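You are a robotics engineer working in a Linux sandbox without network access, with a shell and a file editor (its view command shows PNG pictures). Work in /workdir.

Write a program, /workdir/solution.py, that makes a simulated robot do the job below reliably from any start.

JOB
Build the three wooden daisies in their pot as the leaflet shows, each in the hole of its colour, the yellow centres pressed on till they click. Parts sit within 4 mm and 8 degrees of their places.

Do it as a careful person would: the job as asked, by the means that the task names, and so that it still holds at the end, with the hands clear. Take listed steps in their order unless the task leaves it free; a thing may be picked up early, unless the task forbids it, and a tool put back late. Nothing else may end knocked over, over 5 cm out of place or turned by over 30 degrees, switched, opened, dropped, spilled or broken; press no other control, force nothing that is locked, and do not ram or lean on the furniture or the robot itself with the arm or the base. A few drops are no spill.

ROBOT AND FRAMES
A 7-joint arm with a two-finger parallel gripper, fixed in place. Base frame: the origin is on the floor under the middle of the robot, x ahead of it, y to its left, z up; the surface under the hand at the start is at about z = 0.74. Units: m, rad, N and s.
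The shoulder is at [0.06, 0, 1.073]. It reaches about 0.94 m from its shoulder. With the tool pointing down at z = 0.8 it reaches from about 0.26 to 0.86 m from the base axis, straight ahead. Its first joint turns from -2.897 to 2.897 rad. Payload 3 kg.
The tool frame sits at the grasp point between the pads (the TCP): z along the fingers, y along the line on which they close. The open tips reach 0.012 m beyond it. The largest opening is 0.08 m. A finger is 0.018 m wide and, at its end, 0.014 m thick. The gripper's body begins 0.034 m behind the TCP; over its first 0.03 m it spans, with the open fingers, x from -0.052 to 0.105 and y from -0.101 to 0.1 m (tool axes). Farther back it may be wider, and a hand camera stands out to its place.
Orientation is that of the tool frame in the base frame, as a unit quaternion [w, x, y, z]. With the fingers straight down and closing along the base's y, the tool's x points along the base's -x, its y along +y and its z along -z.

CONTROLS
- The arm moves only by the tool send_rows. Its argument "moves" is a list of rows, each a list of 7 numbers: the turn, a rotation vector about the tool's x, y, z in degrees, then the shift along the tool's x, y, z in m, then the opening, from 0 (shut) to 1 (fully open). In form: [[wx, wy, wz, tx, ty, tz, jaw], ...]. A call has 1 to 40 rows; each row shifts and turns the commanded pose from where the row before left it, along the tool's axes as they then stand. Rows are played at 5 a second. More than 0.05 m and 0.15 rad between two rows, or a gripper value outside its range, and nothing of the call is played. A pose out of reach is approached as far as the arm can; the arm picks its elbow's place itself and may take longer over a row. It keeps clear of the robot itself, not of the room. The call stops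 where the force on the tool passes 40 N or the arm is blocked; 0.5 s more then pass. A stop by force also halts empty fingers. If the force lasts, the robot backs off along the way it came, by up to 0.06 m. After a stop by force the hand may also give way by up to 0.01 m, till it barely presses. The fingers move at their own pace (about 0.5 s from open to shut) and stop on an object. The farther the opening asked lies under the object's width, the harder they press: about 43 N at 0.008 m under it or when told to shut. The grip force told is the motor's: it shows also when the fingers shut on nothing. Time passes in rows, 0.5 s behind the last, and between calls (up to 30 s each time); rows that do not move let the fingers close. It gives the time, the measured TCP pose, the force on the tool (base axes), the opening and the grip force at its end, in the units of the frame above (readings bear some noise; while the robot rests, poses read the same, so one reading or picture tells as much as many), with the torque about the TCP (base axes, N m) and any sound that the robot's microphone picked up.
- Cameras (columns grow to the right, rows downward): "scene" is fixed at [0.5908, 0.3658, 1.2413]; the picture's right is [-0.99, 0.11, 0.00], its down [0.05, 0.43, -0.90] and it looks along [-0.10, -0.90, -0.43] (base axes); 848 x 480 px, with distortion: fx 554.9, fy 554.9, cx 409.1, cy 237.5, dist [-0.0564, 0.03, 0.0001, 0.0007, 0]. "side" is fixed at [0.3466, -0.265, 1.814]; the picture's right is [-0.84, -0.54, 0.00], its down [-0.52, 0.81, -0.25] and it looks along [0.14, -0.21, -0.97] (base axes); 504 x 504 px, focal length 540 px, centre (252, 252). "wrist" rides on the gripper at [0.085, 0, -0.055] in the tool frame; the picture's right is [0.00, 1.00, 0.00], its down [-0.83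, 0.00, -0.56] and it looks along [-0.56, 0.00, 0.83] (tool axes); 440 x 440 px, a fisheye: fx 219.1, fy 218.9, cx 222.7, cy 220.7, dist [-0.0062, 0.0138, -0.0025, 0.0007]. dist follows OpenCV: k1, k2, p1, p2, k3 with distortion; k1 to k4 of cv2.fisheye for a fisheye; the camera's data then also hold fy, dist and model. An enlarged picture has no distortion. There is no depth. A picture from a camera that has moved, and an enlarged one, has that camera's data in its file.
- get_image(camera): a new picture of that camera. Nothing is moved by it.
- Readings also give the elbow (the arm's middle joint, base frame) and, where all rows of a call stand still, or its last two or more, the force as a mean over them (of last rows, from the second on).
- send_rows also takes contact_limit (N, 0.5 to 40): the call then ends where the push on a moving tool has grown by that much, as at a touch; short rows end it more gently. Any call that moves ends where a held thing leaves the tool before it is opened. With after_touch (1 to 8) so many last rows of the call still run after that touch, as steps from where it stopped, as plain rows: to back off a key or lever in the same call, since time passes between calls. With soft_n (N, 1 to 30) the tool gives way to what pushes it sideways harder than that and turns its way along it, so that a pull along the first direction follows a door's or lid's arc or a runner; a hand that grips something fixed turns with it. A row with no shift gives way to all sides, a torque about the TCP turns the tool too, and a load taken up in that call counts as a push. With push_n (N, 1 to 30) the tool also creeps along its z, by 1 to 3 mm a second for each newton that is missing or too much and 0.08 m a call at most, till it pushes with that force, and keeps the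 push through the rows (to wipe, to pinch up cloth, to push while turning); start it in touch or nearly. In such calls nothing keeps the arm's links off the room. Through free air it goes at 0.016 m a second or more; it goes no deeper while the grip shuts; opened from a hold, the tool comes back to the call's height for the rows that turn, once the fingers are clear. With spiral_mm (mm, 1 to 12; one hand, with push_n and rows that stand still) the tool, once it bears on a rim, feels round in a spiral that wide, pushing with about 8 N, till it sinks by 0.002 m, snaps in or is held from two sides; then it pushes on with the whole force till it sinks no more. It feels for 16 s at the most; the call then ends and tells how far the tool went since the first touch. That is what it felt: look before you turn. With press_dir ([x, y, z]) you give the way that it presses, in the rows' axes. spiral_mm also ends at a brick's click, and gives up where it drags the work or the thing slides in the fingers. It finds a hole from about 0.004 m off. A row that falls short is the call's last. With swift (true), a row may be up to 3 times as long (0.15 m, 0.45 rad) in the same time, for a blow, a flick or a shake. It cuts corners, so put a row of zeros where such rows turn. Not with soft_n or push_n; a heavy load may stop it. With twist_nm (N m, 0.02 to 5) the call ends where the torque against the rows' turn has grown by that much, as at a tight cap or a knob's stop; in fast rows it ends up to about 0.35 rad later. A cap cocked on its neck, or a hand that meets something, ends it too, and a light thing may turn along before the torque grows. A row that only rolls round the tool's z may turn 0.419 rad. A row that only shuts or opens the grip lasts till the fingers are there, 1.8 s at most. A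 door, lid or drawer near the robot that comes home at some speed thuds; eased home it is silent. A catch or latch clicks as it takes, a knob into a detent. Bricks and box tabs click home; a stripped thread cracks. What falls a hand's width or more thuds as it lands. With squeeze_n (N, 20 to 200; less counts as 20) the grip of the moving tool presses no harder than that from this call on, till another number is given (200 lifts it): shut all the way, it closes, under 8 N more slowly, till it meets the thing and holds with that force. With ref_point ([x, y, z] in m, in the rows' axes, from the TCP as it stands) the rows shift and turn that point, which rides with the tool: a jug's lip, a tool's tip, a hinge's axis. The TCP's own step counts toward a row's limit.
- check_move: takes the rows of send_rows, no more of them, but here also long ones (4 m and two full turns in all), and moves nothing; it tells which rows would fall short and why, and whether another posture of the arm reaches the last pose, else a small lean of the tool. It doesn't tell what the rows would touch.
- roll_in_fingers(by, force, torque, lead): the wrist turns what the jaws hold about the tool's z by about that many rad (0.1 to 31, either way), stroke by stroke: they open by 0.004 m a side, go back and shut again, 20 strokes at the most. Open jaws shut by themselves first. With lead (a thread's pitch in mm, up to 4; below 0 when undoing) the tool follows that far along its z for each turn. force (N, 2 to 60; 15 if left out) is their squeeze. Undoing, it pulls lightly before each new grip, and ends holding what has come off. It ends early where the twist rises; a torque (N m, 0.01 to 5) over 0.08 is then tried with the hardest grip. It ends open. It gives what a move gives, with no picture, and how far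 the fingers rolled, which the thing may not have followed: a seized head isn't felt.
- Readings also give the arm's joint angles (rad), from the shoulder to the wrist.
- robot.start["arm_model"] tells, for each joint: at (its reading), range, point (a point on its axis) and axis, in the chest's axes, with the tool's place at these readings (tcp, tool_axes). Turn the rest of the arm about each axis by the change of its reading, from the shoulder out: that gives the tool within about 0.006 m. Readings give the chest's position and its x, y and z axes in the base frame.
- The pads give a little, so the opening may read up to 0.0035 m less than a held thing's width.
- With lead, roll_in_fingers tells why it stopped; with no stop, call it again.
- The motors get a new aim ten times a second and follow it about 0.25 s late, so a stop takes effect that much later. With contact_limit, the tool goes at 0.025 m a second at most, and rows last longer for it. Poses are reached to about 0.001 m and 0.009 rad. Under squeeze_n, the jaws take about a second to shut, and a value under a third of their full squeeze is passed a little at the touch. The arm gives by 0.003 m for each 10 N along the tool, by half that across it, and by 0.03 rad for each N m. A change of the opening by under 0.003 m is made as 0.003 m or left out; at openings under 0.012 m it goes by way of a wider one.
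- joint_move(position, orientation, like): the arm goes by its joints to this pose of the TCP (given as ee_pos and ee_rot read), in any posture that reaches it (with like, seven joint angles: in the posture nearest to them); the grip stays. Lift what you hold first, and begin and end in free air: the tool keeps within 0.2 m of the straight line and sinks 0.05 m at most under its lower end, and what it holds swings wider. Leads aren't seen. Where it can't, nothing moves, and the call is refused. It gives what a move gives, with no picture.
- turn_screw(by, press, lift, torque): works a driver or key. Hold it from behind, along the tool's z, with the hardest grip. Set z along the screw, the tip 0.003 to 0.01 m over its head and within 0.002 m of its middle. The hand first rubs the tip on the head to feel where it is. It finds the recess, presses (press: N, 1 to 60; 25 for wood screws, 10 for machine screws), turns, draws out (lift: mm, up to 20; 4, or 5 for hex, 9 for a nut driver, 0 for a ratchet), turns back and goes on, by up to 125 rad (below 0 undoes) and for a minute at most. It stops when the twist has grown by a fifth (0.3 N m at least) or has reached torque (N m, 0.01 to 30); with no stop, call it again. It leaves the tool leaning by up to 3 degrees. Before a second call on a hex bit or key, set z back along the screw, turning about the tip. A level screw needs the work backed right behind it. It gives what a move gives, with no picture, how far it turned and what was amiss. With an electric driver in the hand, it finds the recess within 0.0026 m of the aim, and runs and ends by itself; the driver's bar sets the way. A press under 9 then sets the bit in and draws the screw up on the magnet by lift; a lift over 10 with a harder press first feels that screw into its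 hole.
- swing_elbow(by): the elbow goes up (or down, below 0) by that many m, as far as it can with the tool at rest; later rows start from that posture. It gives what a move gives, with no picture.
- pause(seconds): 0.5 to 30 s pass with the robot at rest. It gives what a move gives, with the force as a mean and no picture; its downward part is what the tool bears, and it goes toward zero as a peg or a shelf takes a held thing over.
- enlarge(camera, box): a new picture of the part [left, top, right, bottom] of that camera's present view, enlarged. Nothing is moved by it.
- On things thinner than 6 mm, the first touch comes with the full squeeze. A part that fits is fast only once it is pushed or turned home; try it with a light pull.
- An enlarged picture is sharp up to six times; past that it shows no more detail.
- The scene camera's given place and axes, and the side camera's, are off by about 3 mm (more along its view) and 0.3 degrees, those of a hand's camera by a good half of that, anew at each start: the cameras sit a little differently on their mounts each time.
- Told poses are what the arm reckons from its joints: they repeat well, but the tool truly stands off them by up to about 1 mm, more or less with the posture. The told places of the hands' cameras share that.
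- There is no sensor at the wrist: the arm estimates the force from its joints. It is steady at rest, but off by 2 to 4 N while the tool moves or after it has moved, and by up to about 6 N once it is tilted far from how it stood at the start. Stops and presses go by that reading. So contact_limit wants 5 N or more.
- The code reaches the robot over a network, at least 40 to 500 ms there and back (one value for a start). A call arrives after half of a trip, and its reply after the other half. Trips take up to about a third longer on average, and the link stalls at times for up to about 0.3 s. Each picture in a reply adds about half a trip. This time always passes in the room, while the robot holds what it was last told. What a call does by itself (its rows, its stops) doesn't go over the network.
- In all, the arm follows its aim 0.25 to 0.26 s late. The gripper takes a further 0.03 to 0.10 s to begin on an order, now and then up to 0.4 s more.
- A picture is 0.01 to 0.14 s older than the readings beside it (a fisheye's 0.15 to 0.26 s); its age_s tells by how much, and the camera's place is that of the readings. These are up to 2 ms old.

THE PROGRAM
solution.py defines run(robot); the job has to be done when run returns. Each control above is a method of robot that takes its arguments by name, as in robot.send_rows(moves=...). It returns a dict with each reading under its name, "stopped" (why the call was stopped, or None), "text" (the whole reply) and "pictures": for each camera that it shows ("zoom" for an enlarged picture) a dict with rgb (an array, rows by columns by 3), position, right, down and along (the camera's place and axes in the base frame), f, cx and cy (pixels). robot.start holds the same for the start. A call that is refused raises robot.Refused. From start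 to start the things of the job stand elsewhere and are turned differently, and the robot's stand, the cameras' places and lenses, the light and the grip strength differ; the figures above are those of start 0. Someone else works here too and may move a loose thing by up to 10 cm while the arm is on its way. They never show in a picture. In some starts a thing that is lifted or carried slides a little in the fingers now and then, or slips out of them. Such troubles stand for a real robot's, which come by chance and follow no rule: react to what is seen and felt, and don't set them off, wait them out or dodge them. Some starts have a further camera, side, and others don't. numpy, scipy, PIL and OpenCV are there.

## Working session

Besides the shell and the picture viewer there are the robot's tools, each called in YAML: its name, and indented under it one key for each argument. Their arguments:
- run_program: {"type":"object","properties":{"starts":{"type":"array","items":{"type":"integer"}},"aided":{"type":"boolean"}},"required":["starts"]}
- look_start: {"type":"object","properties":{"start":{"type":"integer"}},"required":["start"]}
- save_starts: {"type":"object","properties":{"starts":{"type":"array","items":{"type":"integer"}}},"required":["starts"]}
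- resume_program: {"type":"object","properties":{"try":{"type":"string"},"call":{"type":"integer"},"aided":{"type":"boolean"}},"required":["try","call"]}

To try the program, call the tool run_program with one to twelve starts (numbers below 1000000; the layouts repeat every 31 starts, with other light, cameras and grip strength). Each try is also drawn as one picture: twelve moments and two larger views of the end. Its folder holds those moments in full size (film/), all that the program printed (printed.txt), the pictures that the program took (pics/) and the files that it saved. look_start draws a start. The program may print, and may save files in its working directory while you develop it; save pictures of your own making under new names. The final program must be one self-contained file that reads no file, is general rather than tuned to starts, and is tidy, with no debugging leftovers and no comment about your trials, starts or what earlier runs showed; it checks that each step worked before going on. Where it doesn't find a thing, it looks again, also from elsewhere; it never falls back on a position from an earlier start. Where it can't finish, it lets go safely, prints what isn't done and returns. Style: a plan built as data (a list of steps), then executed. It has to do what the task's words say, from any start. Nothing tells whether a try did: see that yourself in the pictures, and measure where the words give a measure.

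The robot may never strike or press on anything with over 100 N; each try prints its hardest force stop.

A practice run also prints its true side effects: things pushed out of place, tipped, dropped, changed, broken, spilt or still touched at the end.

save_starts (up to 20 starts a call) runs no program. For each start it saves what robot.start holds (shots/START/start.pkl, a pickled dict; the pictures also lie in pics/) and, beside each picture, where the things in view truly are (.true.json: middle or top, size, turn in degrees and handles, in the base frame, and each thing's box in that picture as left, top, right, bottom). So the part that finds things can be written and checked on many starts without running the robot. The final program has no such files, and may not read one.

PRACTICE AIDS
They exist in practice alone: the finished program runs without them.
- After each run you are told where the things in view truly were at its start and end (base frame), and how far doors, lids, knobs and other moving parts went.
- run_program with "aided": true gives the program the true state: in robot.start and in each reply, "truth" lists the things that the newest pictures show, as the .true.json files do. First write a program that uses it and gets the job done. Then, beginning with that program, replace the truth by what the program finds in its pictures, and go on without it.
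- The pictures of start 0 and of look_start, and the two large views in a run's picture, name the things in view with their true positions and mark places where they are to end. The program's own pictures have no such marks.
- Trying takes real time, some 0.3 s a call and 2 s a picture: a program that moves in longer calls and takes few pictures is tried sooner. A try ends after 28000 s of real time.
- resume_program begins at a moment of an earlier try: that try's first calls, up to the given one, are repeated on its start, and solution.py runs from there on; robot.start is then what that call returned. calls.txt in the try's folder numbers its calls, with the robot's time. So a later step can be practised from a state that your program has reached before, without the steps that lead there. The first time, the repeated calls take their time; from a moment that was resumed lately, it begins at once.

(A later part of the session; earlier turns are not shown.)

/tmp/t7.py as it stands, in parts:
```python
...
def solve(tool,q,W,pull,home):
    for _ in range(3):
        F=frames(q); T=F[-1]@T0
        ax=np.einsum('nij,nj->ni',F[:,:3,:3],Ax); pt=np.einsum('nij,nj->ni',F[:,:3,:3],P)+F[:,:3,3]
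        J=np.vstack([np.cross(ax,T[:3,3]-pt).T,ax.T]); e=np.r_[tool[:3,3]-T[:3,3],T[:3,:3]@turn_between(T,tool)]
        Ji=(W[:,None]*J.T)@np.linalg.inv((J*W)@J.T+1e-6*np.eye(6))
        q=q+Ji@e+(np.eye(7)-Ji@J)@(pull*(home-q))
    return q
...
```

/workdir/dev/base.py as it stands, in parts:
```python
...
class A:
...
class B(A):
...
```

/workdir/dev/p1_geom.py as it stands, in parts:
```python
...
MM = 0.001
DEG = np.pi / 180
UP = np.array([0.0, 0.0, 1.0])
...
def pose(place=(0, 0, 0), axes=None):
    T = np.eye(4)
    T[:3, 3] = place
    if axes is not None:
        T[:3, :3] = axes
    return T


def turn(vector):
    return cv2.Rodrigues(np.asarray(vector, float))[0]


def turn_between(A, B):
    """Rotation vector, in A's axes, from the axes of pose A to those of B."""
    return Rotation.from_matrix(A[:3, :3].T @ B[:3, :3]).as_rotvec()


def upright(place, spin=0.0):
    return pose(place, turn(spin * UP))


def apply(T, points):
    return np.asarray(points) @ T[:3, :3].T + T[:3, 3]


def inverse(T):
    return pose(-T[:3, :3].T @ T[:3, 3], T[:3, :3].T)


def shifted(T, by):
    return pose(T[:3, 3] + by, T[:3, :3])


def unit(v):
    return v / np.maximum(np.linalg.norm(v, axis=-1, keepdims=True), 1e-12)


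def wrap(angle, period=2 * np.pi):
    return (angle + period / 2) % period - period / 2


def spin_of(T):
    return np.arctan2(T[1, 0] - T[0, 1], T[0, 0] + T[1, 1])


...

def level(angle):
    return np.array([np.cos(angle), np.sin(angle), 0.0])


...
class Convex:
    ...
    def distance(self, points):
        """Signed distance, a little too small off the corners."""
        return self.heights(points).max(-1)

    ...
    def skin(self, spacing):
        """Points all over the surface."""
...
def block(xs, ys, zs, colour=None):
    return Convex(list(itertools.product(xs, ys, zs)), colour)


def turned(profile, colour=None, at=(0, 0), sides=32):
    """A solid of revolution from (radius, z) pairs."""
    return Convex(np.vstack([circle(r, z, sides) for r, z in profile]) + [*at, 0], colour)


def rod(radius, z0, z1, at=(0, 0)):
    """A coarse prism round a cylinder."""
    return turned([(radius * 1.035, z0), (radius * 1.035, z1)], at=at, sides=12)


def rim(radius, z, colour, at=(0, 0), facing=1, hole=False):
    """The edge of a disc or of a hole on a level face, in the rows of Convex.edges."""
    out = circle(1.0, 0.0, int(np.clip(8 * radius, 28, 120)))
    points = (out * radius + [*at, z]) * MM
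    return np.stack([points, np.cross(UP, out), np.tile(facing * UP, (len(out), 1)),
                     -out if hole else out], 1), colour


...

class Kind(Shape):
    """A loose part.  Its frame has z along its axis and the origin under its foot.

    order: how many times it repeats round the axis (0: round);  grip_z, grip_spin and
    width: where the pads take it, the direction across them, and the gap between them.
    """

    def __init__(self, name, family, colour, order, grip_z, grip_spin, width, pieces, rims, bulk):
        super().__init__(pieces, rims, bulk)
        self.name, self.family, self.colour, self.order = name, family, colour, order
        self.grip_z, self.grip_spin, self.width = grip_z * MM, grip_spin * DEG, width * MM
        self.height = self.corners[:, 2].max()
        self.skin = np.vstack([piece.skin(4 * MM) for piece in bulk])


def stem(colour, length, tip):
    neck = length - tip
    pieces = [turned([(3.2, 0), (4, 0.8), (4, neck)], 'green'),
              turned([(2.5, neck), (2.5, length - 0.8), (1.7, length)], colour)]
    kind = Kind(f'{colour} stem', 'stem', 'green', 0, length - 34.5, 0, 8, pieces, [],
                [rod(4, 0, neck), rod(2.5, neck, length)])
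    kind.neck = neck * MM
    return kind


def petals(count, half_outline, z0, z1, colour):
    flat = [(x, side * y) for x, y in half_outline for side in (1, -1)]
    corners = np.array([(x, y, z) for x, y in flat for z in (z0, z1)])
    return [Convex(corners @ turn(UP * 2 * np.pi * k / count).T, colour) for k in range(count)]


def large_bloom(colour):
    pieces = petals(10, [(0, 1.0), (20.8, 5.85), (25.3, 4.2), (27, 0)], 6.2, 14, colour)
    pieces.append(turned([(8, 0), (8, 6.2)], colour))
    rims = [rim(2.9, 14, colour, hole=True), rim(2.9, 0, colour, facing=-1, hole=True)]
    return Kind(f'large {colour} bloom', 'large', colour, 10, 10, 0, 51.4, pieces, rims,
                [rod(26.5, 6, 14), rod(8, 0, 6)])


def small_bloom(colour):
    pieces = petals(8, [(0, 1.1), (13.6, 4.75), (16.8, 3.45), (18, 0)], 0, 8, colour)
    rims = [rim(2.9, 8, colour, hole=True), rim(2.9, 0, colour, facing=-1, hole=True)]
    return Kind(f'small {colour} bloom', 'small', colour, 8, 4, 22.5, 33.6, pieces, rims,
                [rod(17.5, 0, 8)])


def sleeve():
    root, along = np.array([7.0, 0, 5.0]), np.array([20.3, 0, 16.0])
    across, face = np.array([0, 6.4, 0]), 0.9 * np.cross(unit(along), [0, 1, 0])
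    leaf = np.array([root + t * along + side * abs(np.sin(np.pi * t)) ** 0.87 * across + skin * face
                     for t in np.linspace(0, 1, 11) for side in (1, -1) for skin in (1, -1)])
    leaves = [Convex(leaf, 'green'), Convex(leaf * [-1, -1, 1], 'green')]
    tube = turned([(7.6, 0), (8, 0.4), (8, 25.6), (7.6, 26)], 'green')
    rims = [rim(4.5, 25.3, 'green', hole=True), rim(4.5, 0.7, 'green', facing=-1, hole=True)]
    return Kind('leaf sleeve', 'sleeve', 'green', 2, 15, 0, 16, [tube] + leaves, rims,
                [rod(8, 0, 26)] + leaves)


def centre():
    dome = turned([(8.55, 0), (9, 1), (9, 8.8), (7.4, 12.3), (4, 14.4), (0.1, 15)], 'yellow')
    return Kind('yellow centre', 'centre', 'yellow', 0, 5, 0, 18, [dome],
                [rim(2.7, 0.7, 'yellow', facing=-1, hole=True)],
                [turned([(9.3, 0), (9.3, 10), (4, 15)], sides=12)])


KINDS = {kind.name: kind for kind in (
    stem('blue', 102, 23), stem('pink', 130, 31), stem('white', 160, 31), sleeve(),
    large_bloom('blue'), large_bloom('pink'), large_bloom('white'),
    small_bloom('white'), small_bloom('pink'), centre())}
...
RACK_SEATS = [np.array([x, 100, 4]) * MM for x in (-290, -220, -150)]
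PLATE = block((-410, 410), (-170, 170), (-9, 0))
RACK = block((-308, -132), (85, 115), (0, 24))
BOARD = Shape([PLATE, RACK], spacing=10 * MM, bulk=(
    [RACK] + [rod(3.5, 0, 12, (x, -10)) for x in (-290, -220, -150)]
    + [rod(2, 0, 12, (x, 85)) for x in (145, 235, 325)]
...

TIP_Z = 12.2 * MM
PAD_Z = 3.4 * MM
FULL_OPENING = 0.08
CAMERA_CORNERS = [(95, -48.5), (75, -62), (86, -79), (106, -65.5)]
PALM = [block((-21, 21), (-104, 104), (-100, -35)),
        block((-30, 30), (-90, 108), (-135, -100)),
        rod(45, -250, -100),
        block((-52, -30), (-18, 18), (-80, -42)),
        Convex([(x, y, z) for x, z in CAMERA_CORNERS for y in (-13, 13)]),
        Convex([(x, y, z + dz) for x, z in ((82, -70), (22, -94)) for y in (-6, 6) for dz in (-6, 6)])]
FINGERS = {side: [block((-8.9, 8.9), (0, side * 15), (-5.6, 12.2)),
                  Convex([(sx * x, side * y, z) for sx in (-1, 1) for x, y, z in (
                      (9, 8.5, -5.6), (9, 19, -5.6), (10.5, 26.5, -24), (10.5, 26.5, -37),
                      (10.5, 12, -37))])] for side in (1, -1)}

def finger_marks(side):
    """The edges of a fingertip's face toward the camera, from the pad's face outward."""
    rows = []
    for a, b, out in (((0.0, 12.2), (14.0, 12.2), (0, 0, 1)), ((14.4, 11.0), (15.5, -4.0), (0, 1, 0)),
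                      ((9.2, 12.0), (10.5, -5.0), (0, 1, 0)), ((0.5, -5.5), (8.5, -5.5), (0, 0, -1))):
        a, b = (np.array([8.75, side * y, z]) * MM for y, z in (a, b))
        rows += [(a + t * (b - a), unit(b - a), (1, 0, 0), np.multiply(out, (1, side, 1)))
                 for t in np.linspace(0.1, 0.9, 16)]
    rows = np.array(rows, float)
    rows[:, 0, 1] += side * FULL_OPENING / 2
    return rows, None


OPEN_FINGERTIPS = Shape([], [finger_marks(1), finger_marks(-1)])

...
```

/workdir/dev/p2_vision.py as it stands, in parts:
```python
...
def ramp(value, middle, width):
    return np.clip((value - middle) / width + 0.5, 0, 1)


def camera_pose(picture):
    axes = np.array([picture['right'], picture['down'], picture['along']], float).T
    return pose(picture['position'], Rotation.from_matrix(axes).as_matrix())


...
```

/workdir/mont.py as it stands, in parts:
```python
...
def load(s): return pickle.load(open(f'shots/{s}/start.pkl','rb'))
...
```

```bash
cd /workdir; python3 - <<'E'
s=open('dev/p1_geom.py').read()
# fingertip marks
a=s.index('def finger_marks(side):'); b=s.index('OPEN_FINGERTIPS =')
s=s[:a]+'''def finger_marks(side):
    """The edges of an open fingertip that the hand camera sees."""
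    rows = []
    for ends in (((8.75, 40.5, 10.15), (8.75, 53, 10.15)), ((8.75, 49.55, 8), (8.75, 49.55, -4.5)),
                 ((8.75, 53.85, 9), (8.75, 54.3, -4.5)), ((8, 48.15, -5.25), (-8, 48.15, -5.25)),
                 ((-8.75, 40.5, -5.05), (-8.75, 47.5, -5.05))):
        a, b = np.array(ends) * [MM, side * MM, MM]
        rows += [(a + t * (b - a), unit(b - a), (1, 0, 0), (0, side, 1))
                 for t in np.linspace(0, 1, 16)]
    return np.array(rows, float), None


'''+s[b:]
# kinds
a=s.index('class Kind(Shape):'); b=s.index('def petals(')
s=s[:a]+'''class Kind(Shape):
    """A loose part.  Its frame has z along its axis and the origin under its foot.

    order: how many times it repeats round the axis (0: round).  A grip lies between pads
    that are width apart, and turned from the frame by one of grip_spins.  The pads touch
    it on lines along the axis, at grip_lines from it and over the heights grip_span.
    """

    def __init__(self, name, colour, order, pieces, rims, bulk,
                 width, grip_span, grip_spins=(0,), grip_lines=(0,)):
        super().__init__(pieces, rims, bulk)
        self.name, self.colour, self.order, self.width = name, colour, order, width * MM
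        self.grip_spins, self.grip_lines = np.multiply(grip_spins, DEG), np.multiply(grip_lines, MM)
        self.grip_span = np.multiply(grip_span, MM)
        self.height = self.corners[:, 2].max()
        self.skin = np.vstack([piece.skin(4 * MM) for piece in bulk])
        self.is_stem = name.endswith('stem')

    def spins(self):
        """The turns about the axis after which it looks the same."""
        return np.linspace(0, 2 * np.pi, self.order or 24, endpoint=False)


def stem(colour, length, tip):
    neck = length - tip
    pieces = [turned([(3.2, 0), (4, 0.8), (4, neck)], 'green'),
              turned([(2.5, neck), (2.5, length - 0.8), (1.7, length)], colour)]
    kind = Kind(f'{colour} stem', 'green', 0, pieces, [], [rod(4, 0, neck), rod(2.5, neck, length)],
                width=8, grip_span=(neck - 18, neck))
    kind.neck = neck * MM
    return kind


'''+s[b:]
s=s.replace('''Kind(f'large {colour} bloom', 'large', colour, 10, 10, 0, 51.4, pieces, rims,
                [rod(26.5, 6, 14), rod(8, 0, 6)])''','''Kind(f'large {colour} bloom', colour, 10, pieces, rims, [rod(26.5, 6, 14), rod(8, 0, 6)],
                width=51.4, grip_span=(6, 14), grip_lines=(-4.5, 4.5))''')
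s=s.replace('''Kind(f'small {colour} bloom', 'small', colour, 8, 4, 22.5, 33.6, pieces, rims,
                [rod(17.5, 0, 8)])''','''Kind(f'small {colour} bloom', colour, 8, pieces, rims, [rod(17.5, 0, 8)],
                width=33.7, grip_span=(0, 8), grip_spins=(22.5,), grip_lines=(-3.5, 3.5))''')
s=s.replace('''Kind('leaf sleeve', 'sleeve', 'green', 2, 15, 0, 16, [tube] + leaves, rims,
                [rod(8, 0, 26)] + leaves)''','''Kind('leaf sleeve', 'green', 2, [tube] + leaves, rims, [rod(8, 0, 26)] + leaves,
                width=16, grip_span=(11, 26), grip_spins=range(-80, 100, 10))''')
a=s.index("    return Kind('yellow centre'"); b=s.index('KINDS = {')
s=s[:a]+'''    return Kind('yellow centre', 'yellow', 0, [dome], [rim(2.7, 0.7, 'yellow', facing=-1, hole=True)],
                [turned([(9.3, 0), (9.3, 10), (4, 15)], sides=12)], width=18, grip_span=(1, 9))


'''+s[b:]
s=s.replace('''def unit(v):''','''def rigid(axes):
    """The rotation nearest to axes that were told in a few decimals."""
    return Rotation.from_matrix(np.array(axes, float).T).as_matrix()


def unit(v):''')
s=s.replace('''def turn_between(A, B):
    """Rotation vector, in A's axes, from the axes of pose A to those of B."""
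    return Rotation.from_matrix(A[:3, :3].T @ B[:3, :3]).as_rotvec()''','''def turn_between(A, B):
    """Rotation vector, in A's axes, from the axes of pose A to those of B."""
    return Rotation.from_matrix(A[:3, :3].T @ B[:3, :3]).as_rotvec()''')
s=s.replace('''def level(angle):''','''def bearing(vector):
    return np.arctan2(vector[1], vector[0])


def level(angle):''')
s=s.replace('''    [RACK] + [rod(3.5''','''    [TABLE, PLATE, RACK] + [rod(3.5''').replace('''PLATE = block(''','''TABLE = block((-1200, 1200), (-500, 600), (-200, -9))
PLATE = block(''')
s=s.replace("TIP_Z = 12.2 * MM\nPAD_Z = 3.4 * MM\n","TIP_Z = 12.2 * MM\nPAD_Z, PAD_HALF = 3.4 * MM, 8.8 * MM\n")
s+='''

def tool_axes(heading, tilt=0.0):
    """The fingers point down, the camera looks toward the heading, and a tilt lowers it."""
    return turn(heading * UP) @ turn([0, -tilt, 0]) @ np.diag([-1.0, 1.0, -1.0])
'''
open('dev/p1_geom.py','w').write(s)
s=open('dev/p2_vision.py').read()
s=s.replace('''    axes = np.array([picture['right'], picture['down'], picture['along']], float).T
    return pose(picture['position'], Rotation.from_matrix(axes).as_matrix())''','''    return pose(picture['position'], rigid([picture['right'], picture['down'], picture['along']]))''')
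open('dev/p2_vision.py','w').write(s)
E
cat > dev/p3_plan.py <<'E'


# ---------------------------------------------------------------- the arm and its room

AMPLE = 8 * MM
WRIST_RADIUS = 58 * MM
STRETCHED_ELBOW = 0.62
FLAT_WRIST = 0.14


class Chain:
    """The arm's joints, from the robot's own description of them."""

    def __init__(self, start):
        model = start['arm_model']
        chest = pose(start['chest position'], rigid(start['chest axes']))
        self.at, self.limits = np.array(model['at']), np.array(model['range'])
        self.points = apply(chest, model['point'])
        self.axes = unit(np.array(model['axis']) @ chest[:3, :3].T)
        self.tool = chest @ pose(model['tcp'], rigid(model['tool_axes']))
        self.shoulder = self.points[1]
        self.limits[3, 0], self.limits[5, 0] = STRETCHED_ELBOW, FLAT_WRIST

    def lines(self, angles):
        """A point on each joint's axis, these axes, and the tool's pose."""
        T, points, axes = np.eye(4), [], []
        for point, axis, change in zip(self.points, self.axes, angles - self.at):
            R = turn(axis * change)
            T = T @ pose(point - R @ point, R)
            points.append(apply(T, point))
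            axes.append(T[:3, :3] @ axis)
        return np.array(points), np.array(axes), T @ self.tool

    def follow(self, angles, tool):
        """The joint angles nearest to the given ones that reach a pose, or None."""
        for _ in range(25):
            points, axes, T = self.lines(angles)
            miss = np.r_[tool[:3, 3] - T[:3, 3], T[:3, :3] @ turn_between(T, tool)]
            if np.abs(miss).max() < 0.5 * MM:
                return angles
            J = np.vstack([np.cross(axes, T[:3, 3] - points).T, axes.T])
            step = J.T @ np.linalg.solve(J @ J.T + 1e-5 * np.eye(6), miss)
            angles = angles + step * min(1, 0.25 / np.abs(step).max())
        return None

    def spare(self, angles):
        """How far each joint is from its nearer limit."""
        return np.minimum(angles - self.limits[:, 0], self.limits[:, 1] - angles)

    def posture(self, tool):
        """The joint angles at a pose when it is reached with the elbow up, or None."""
        azimuth = bearing(tool[:3, 3] - self.shoulder)
        middle = self.limits[6].mean()
        roll = middle + wrap(azimuth - heading_and_lean(tool)[0] - middle)
        return self.follow(np.array([azimuth, 0.5, 0, 1.8, 0, 0.85, roll]), tool)

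    def balls(self, angles):
        """Middles of balls that fill the wrist and the forearm."""
        points, axes, _ = self.lines(angles)
        wrist, side = points[5], axes[5]
        over_hand = wrist + np.cross(side, axes[6]) * (np.cross(side, axes[6]) @ (points[6] - wrist))
        return np.vstack([np.linspace(wrist + 0.01 * side, over_hand, 4),
                          np.linspace(wrist + 0.04 * side, wrist + 0.075 * side, 2),
                          np.linspace(wrist + 0.075 * side - 0.04 * axes[4], points[3], 8)])


def heading_and_lean(tool):
    """A tool's axes as a heading and, in that heading's frame, a rotation vector."""
    flipped = tool[:3, :3] @ tool_axes(0)
    heading = spin_of(flipped)
    return heading, Rotation.from_matrix(turn(-heading * UP) @ flipped).as_rotvec()


def outer_skin(pieces, spacing):
    points = np.vstack([piece.skin(spacing) for piece in pieces])
    return points[np.min([piece.distance(points) for piece in pieces], 0) > -0.1 * MM]


PALM_SKIN = outer_skin(PALM, 7 * MM)
FINGER_SKINS = {side: outer_skin(pieces, 4 * MM) for side, pieces in FINGERS.items()}


def hand_skin(opening, load=()):
    """Points on the hand and on its load in the tool's frame, and the gap that each wants."""
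    fingers = [skin + [0, side * opening / 2, 0] for side, skin in FINGER_SKINS.items()]
    points = np.vstack([PALM_SKIN, *fingers, np.reshape(load, (-1, 3))])
    return points, np.where(np.arange(len(points)) < len(PALM_SKIN), 3.5 * MM, 1.0 * MM)


class Room:
    """The things that the robot has to keep clear of, as (Convex, pose) pairs."""

    def __init__(self, solids):
        self.solids = [(piece, inverse(T)) for piece, T in solids]
        corners = [apply(T, piece.corners) for piece, T in solids]
        self.low = np.array([c.min(0) for c in corners])
        self.high = np.array([c.max(0) for c in corners])

    def gaps(self, points, wanted, ample=AMPLE):
        """For each solid, the room left between it and the points, up to an ample one."""
        gaps = np.full(len(self.solids), ample)
        wanted = np.broadcast_to(wanted, len(points))
        low, high = self.low - wanted.max() - ample, self.high + wanted.max() + ample
        for i in np.flatnonzero(((low < points.max(0)) & (high > points.min(0))).all(1)):
            near = ((points > low[i]) & (points < high[i])).all(1)
            if near.any():
                piece, back = self.solids[i]
                gaps[i] = min(ample, (piece.distance(apply(back, points[near])) - wanted[near]).min())
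        return gaps

    def robot_gaps(self, chain, angles, tool, skin):
        return np.minimum(self.gaps(apply(tool, skin[0]), skin[1]),
                          self.gaps(chain.balls(angles), WRIST_RADIUS + 4 * MM))


def awkwardness(chain, room, tool, opening, rise):
    """A cost for coming straight down to a pose from so high over it; None if that can't be done."""
    points, wanted = hand_skin(opening)
    gaps = AMPLE
    for height in np.linspace(0, rise, int(rise / (15 * MM)) + 2):
        gaps = np.minimum(gaps, room.gaps(apply(tool, points) + height * UP, wanted))
        if gaps.min() < 0:
            return None
    low = chain.posture(tool)
    high = None if low is None else chain.follow(low, shifted(tool, rise * UP))
    if high is None:
        return None
    spare = np.minimum(chain.spare(low), chain.spare(high))
    arm_gaps = room.gaps(chain.balls(low), WRIST_RADIUS + 12 * MM, 3 * AMPLE)
    if spare.min() < 0.04 or spare[6] < 0.15 or arm_gaps.min() < 0:
        return None
    return (np.sum((1 - gaps / AMPLE) ** 2) + np.sum((1 - arm_gaps / (3 * AMPLE)) ** 2)
            + 1.5 * np.sum(np.maximum(1 - spare / 0.35, 0) ** 2)
            + 0.3 * (1 - spare[6] / np.pi) ** 2 + 0.2 * low[4] ** 2)


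# ---------------------------------------------------------------- paths

def straight(start, by, stride):
    count = int(np.ceil(np.linalg.norm(by) / stride))
    return [shifted(start, by * (k + 1) / count) for k in range(count)]


def crossing(start, goal, swing, righted):
    """Poses 1 cm and 3 degrees apart between two, on which the heading changes by swing.

    If righted, the tool points straight down half way.
    """
    (heading, lean), (_, last_lean) = heading_and_lean(start), heading_and_lean(goal)
    leaning = (2 * max(np.linalg.norm(lean), np.linalg.norm(last_lean)) if righted
               else np.linalg.norm(last_lean - lean))
    way = goal[:3, 3] - start[:3, 3]
    count = int(max(np.linalg.norm(way) / 0.01, np.hypot(swing, leaning) / (2.7 * DEG))) + 1
    poses = []
    for t in np.arange(1, count + 1) / count:
        shares = (max(1 - 2 * t, 0), max(2 * t - 1, 0)) if righted else (1 - t, t)
        axes = turn((heading + t * swing) * UP) @ turn(shares[0] * lean + shares[1] * last_lean)
        poses.append(pose(start[:3, 3] + t * way, axes @ tool_axes(0)))
    return poses


def route(chain, room, angles, start, goal, skin):
    """The lowest clear way to a goal as three legs (up, across, down), or None."""
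    swing = wrap(heading_and_lean(goal)[0] - heading_and_lean(start)[0])
    sweep = wrap(bearing(goal[:3, 3] - chain.shoulder) - bearing(start[:3, 3] - chain.shoulder))
    roll = angles[6] + angles[4] * np.cos(angles[5]) + sweep - chain.limits[6].mean()
    swings = sorted((swing, swing - np.sign(swing) * 2 * np.pi), key=lambda s: abs(roll - s))
    at_start = np.minimum(room.robot_gaps(chain, angles, start, skin) - 1 * MM, -0.5 * MM)
    least_spare = np.minimum(chain.spare(angles) - 0.02, 0)

    def passes(legs):
        posture = angles
        for leg, least in zip(legs, (at_start, 0.99 * AMPLE, -0.5 * MM)):
            if any((room.gaps(apply(T, skin[0]), skin[1]) < least).any() for T in leg[::3]):
                return False
        for leg, least in zip(legs, (at_start, 0.99 * AMPLE, -0.5 * MM)):
            for T in leg:
                posture = chain.follow(posture, T)
                if (posture is None or (chain.spare(posture) < least_spare).any()
                        or (room.robot_gaps(chain, posture, T, skin) < least).any()):
                    return False
        return True

    for swing in (s for s in swings if abs(roll - s) < np.pi + 0.5):
        for extra in (0, 0.015, 0.03, 0.05, 0.07, 0.09, 0.12, 0.15, 0.19, 0.24, 0.3):
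            height = min(start[2, 3], goal[2, 3]) + extra
            rise, fall = (max(height - T[2, 3], 0) * UP for T in (start, goal))
            up, over = shifted(start, rise), shifted(goal, fall)
            for righted in (False, True):
                legs = (straight(start, rise, 0.008), crossing(up, over, swing, righted),
                        straight(over, -fall, 0.008))
                if passes(legs):
                    return legs
    return None


# ---------------------------------------------------------------- grasps

STEEPEST_LEAN = 47 * DEG
TIP_GAP = 1.8 * MM
PAD_OFFSETS = np.array(list(itertools.product(range(-10, 11), range(-14, 6)))) * MM


@dataclass(eq=False)
class Grasp:
    hold: np.ndarray    # the part's pose in the tool's frame
    tilt: float         # of the tool against the part's axis
    opening: float      # of the fingers as they come down
    cost: float


def pad_place(kind, axes, up, headroom, opening):
    """Where the TCP goes in a part's frame for these tool axes, and how well the pads hold.

    up: the vertical in the part's frame;  headroom: the height of its origin over the floor.
    """
    heights = np.arange(kind.grip_span[0] + 0.5 * MM, kind.grip_span[1], MM)
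    flat = axes[:, [0, 2]]
    pads = heights.mean() * UP + PAD_OFFSETS @ flat.T
    drop = PAD_HALF * np.abs(flat.T @ UP).sum()
    fall = PAD_HALF * np.abs(flat.T @ up).sum() + (opening / 2 + 15 * MM) * abs(axes[:, 1] @ up)
    free = (pads[:, 2] - drop > 0.7 * TIP_GAP) & (pads @ up + headroom - fall > TIP_GAP)
    corners = kind.corners @ axes
    beside = corners[(np.abs(corners[:, 1]) > kind.width / 2 + 0.1 * MM)
                     & (np.abs(corners[:, 1]) < opening / 2 + 17 * MM)]
    x, z = ((beside[:, None, [0, 2]] - pads @ flat)[..., k] for k in (0, 1))
    free &= ~((np.abs(x) < PAD_HALF + 1.5 * MM) & (z < PAD_HALF + 1.5 * MM)).any(0)
    x, z = ((kind.height * UP - pads) @ flat).T
    free &= (z > -33.5 * MM) | (np.abs(x) > 30 * MM)
    lengths = []
    for line in kind.grip_lines:
        touch = np.outer(heights, UP) + line * np.cross(axes[:, 1], UP)
        inside = PAD_HALF - np.abs((touch @ flat)[:, None] - pads @ flat).max(2)
        lengths.append(ramp(inside, 0.7 * MM, 1.4 * MM).sum(0))
    length = np.min(lengths, 0)
    merit = np.where(free, length - 0.15 * np.linalg.norm(PAD_OFFSETS, axis=1) / MM, -np.inf)
    best = merit.argmax()
    return pads[best] - PAD_Z * axes[:, 2], length[best] * MM * free[best]


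def grasps(kind, T, floor):
    """The ways to take a part that lies at a pose, the best first."""
    found = []
    for spin, extra in itertools.product(kind.spins(), kind.grip_spins):
        for tilt in np.arange(-135, 136, 7.5) * DEG:
            axes = tool_axes(spin + extra, tilt)
            world = T[:3, :3] @ axes
            if world[2, 2] > -np.cos(STEEPEST_LEAN) or abs(world[2, 1]) > np.sin(14 * DEG):
                continue
            for play, pinch in ((5 * MM, 0), (2.8 * MM, 0.6)):
                opening = kind.width + 2 * play
                place, length = pad_place(kind, axes, T[2, :3], T[2, 3] - floor, opening)
                if length > 2.5 * MM:
                    cost = (pinch + 4 * max(1 - length / (7 * MM), 0) + 1.5 * (1 + world[2, 2])
                            + (world[2, 1] / 0.2) ** 2 + (len(kind.grip_spins) > 1) * extra ** 2)
                    found.append(Grasp(inverse(pose(place, axes)), tilt, opening, cost))
    return sorted(found, key=lambda grasp: grasp.cost)
E
cat > /tmp/t9.py <<'E'
for f in ('p1_geom','p2_vision','p3_plan','vis'): exec(open(f'/workdir/dev/{f}.py').read())
print(len(PALM_SKIN),len(FINGER_SKINS[1]))
for n,k in KINDS.items():
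    t=time.time(); g=grasps(k,upright((.6,0,.749)),.749); print(n,len(g),round(time.time()-t,2))
    seen=set()
    for x in g:
        if round(x.tilt/DEG) in (0,-22,-45,22) and round(x.tilt/DEG) not in seen: seen.add(round(x.tilt/DEG)); print('   ',round(x.tilt/DEG),round(x.cost,2),inverse(x.hold)[:3,3]*1000)
st=pickle.load(open('shots/1/start.pkl','rb')); c=Chain(st)
for tilt in (0,15,30,45):
    for r in np.arange(.92,.7,-.005):
        q=c.posture(pose((.06+r,0,.765),tool_axes(np.pi-.0,-tilt*DEG)))
        if q is not None and c.spare(q)[:6].min()>.04: print(tilt,r,q,c.balls(q)[[0,3,5]]); break
E
python3 /tmp/t9.py
```

```text
3289 290
blue stem 624 0.45
    0 0.0 [ 0.   0.  73.4]
    -22 0.11 [ 1.3011  0.     73.1412]
    22 0.11 [-1.3011  0.     73.1412]
    -45 0.44 [ 2.4042  0.     72.4042]
pink stem 624 0.43
    0 0.0 [  0.    0.  100.4]
    -22 0.11 [ 2.8319  0.     96.8367]
    22 0.11 [-2.8319  0.     96.8367]
    -45 0.44 [ 2.4042  0.     92.4042]
white stem 624 0.43
    0 0.0 [  0.    0.  130.4]
    -22 0.11 [  2.8319   0.     126.8367]
    22 0.11 [ -2.8319   0.     126.8367]
    -45 0.44 [  2.4042   0.     122.4042]
leaf sleeve 836 0.68
    0 0.0 [ 0.   0.  21.9]
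    -22 0.11 [ 1.3011  0.     21.6412]
    22 0.11 [-1.3011  0.     21.6412]
    -45 0.44 [ 2.4042  0.     20.9042]
large blue bloom 260 0.17
    0 0.0 [ 0.   0.  14.4]
    -22 0.11 [ 0.6014  0.     16.6782]
    22 0.11 [-0.6014  0.     16.6782]
    -45 1.41 [-2.5171 -1.8288 17.3539]
large pink bloom 260 0.17
    0 0.0 [ 0.   0.  14.4]
    -22 0.11 [ 0.6014  0.     16.6782]
    22 0.11 [-0.6014  0.     16.6782]
    -45 1.41 [-2.5171 -1.8288 17.3539]
large white bloom 260 0.17
    0 0.0 [ 0.   0.  14.4]
    -22 0.11 [ 0.6014  0.     16.6782]
    22 0.11 [-0.6014  0.     16.6782]
    -45 1.41 [-2.5171 -1.8288 17.3539]
small white bloom 112 0.13
    0 1.06 [ 0.   0.  14.4]
    -22 2.63 [ 0.0983 -0.2373 16.4456]
    22 2.63 [-0.0983  0.2373 16.4456]
small pink bloom 112 0.13
    0 1.06 [ 0.   0.  14.4]
    -22 2.63 [ 0.0983 -0.2373 16.4456]
    22 2.63 [-0.0983  0.2373 16.4456]
yellow centre 624 0.26
    0 0.49 [ 0.   0.  14.4]
    -22 1.11 [ 0.5538 -0.3197 16.5218]
    22 1.11 [-0.5538  0.3197 16.5218]
    -45 1.27 [-2.0821  1.2021 17.3037]
0 0.7949999999999999 [-0.0002  1.3256 -0.0001  0.7089  0.      1.1073 -3.1415] [[0.7669 0.01   0.972 ]
 [0.8549 0.     0.972 ]
 [0.7669 0.075  0.972 ]]
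15 0.84 [-0.0002  1.3601 -0.0001  0.7236  0.      0.7963 -3.1415] [[0.7613 0.01   0.9422]
 [0.8464 0.     0.965 ]
 [0.7613 0.075  0.9422]]
30 0.87 [-0.0002  1.3992 -0.      0.7633 -0.      0.4557 -3.1415] [[0.7501 0.01   0.9003]
 [0.8264 0.     0.9443]
 [0.7501 0.075  0.9003]]
```

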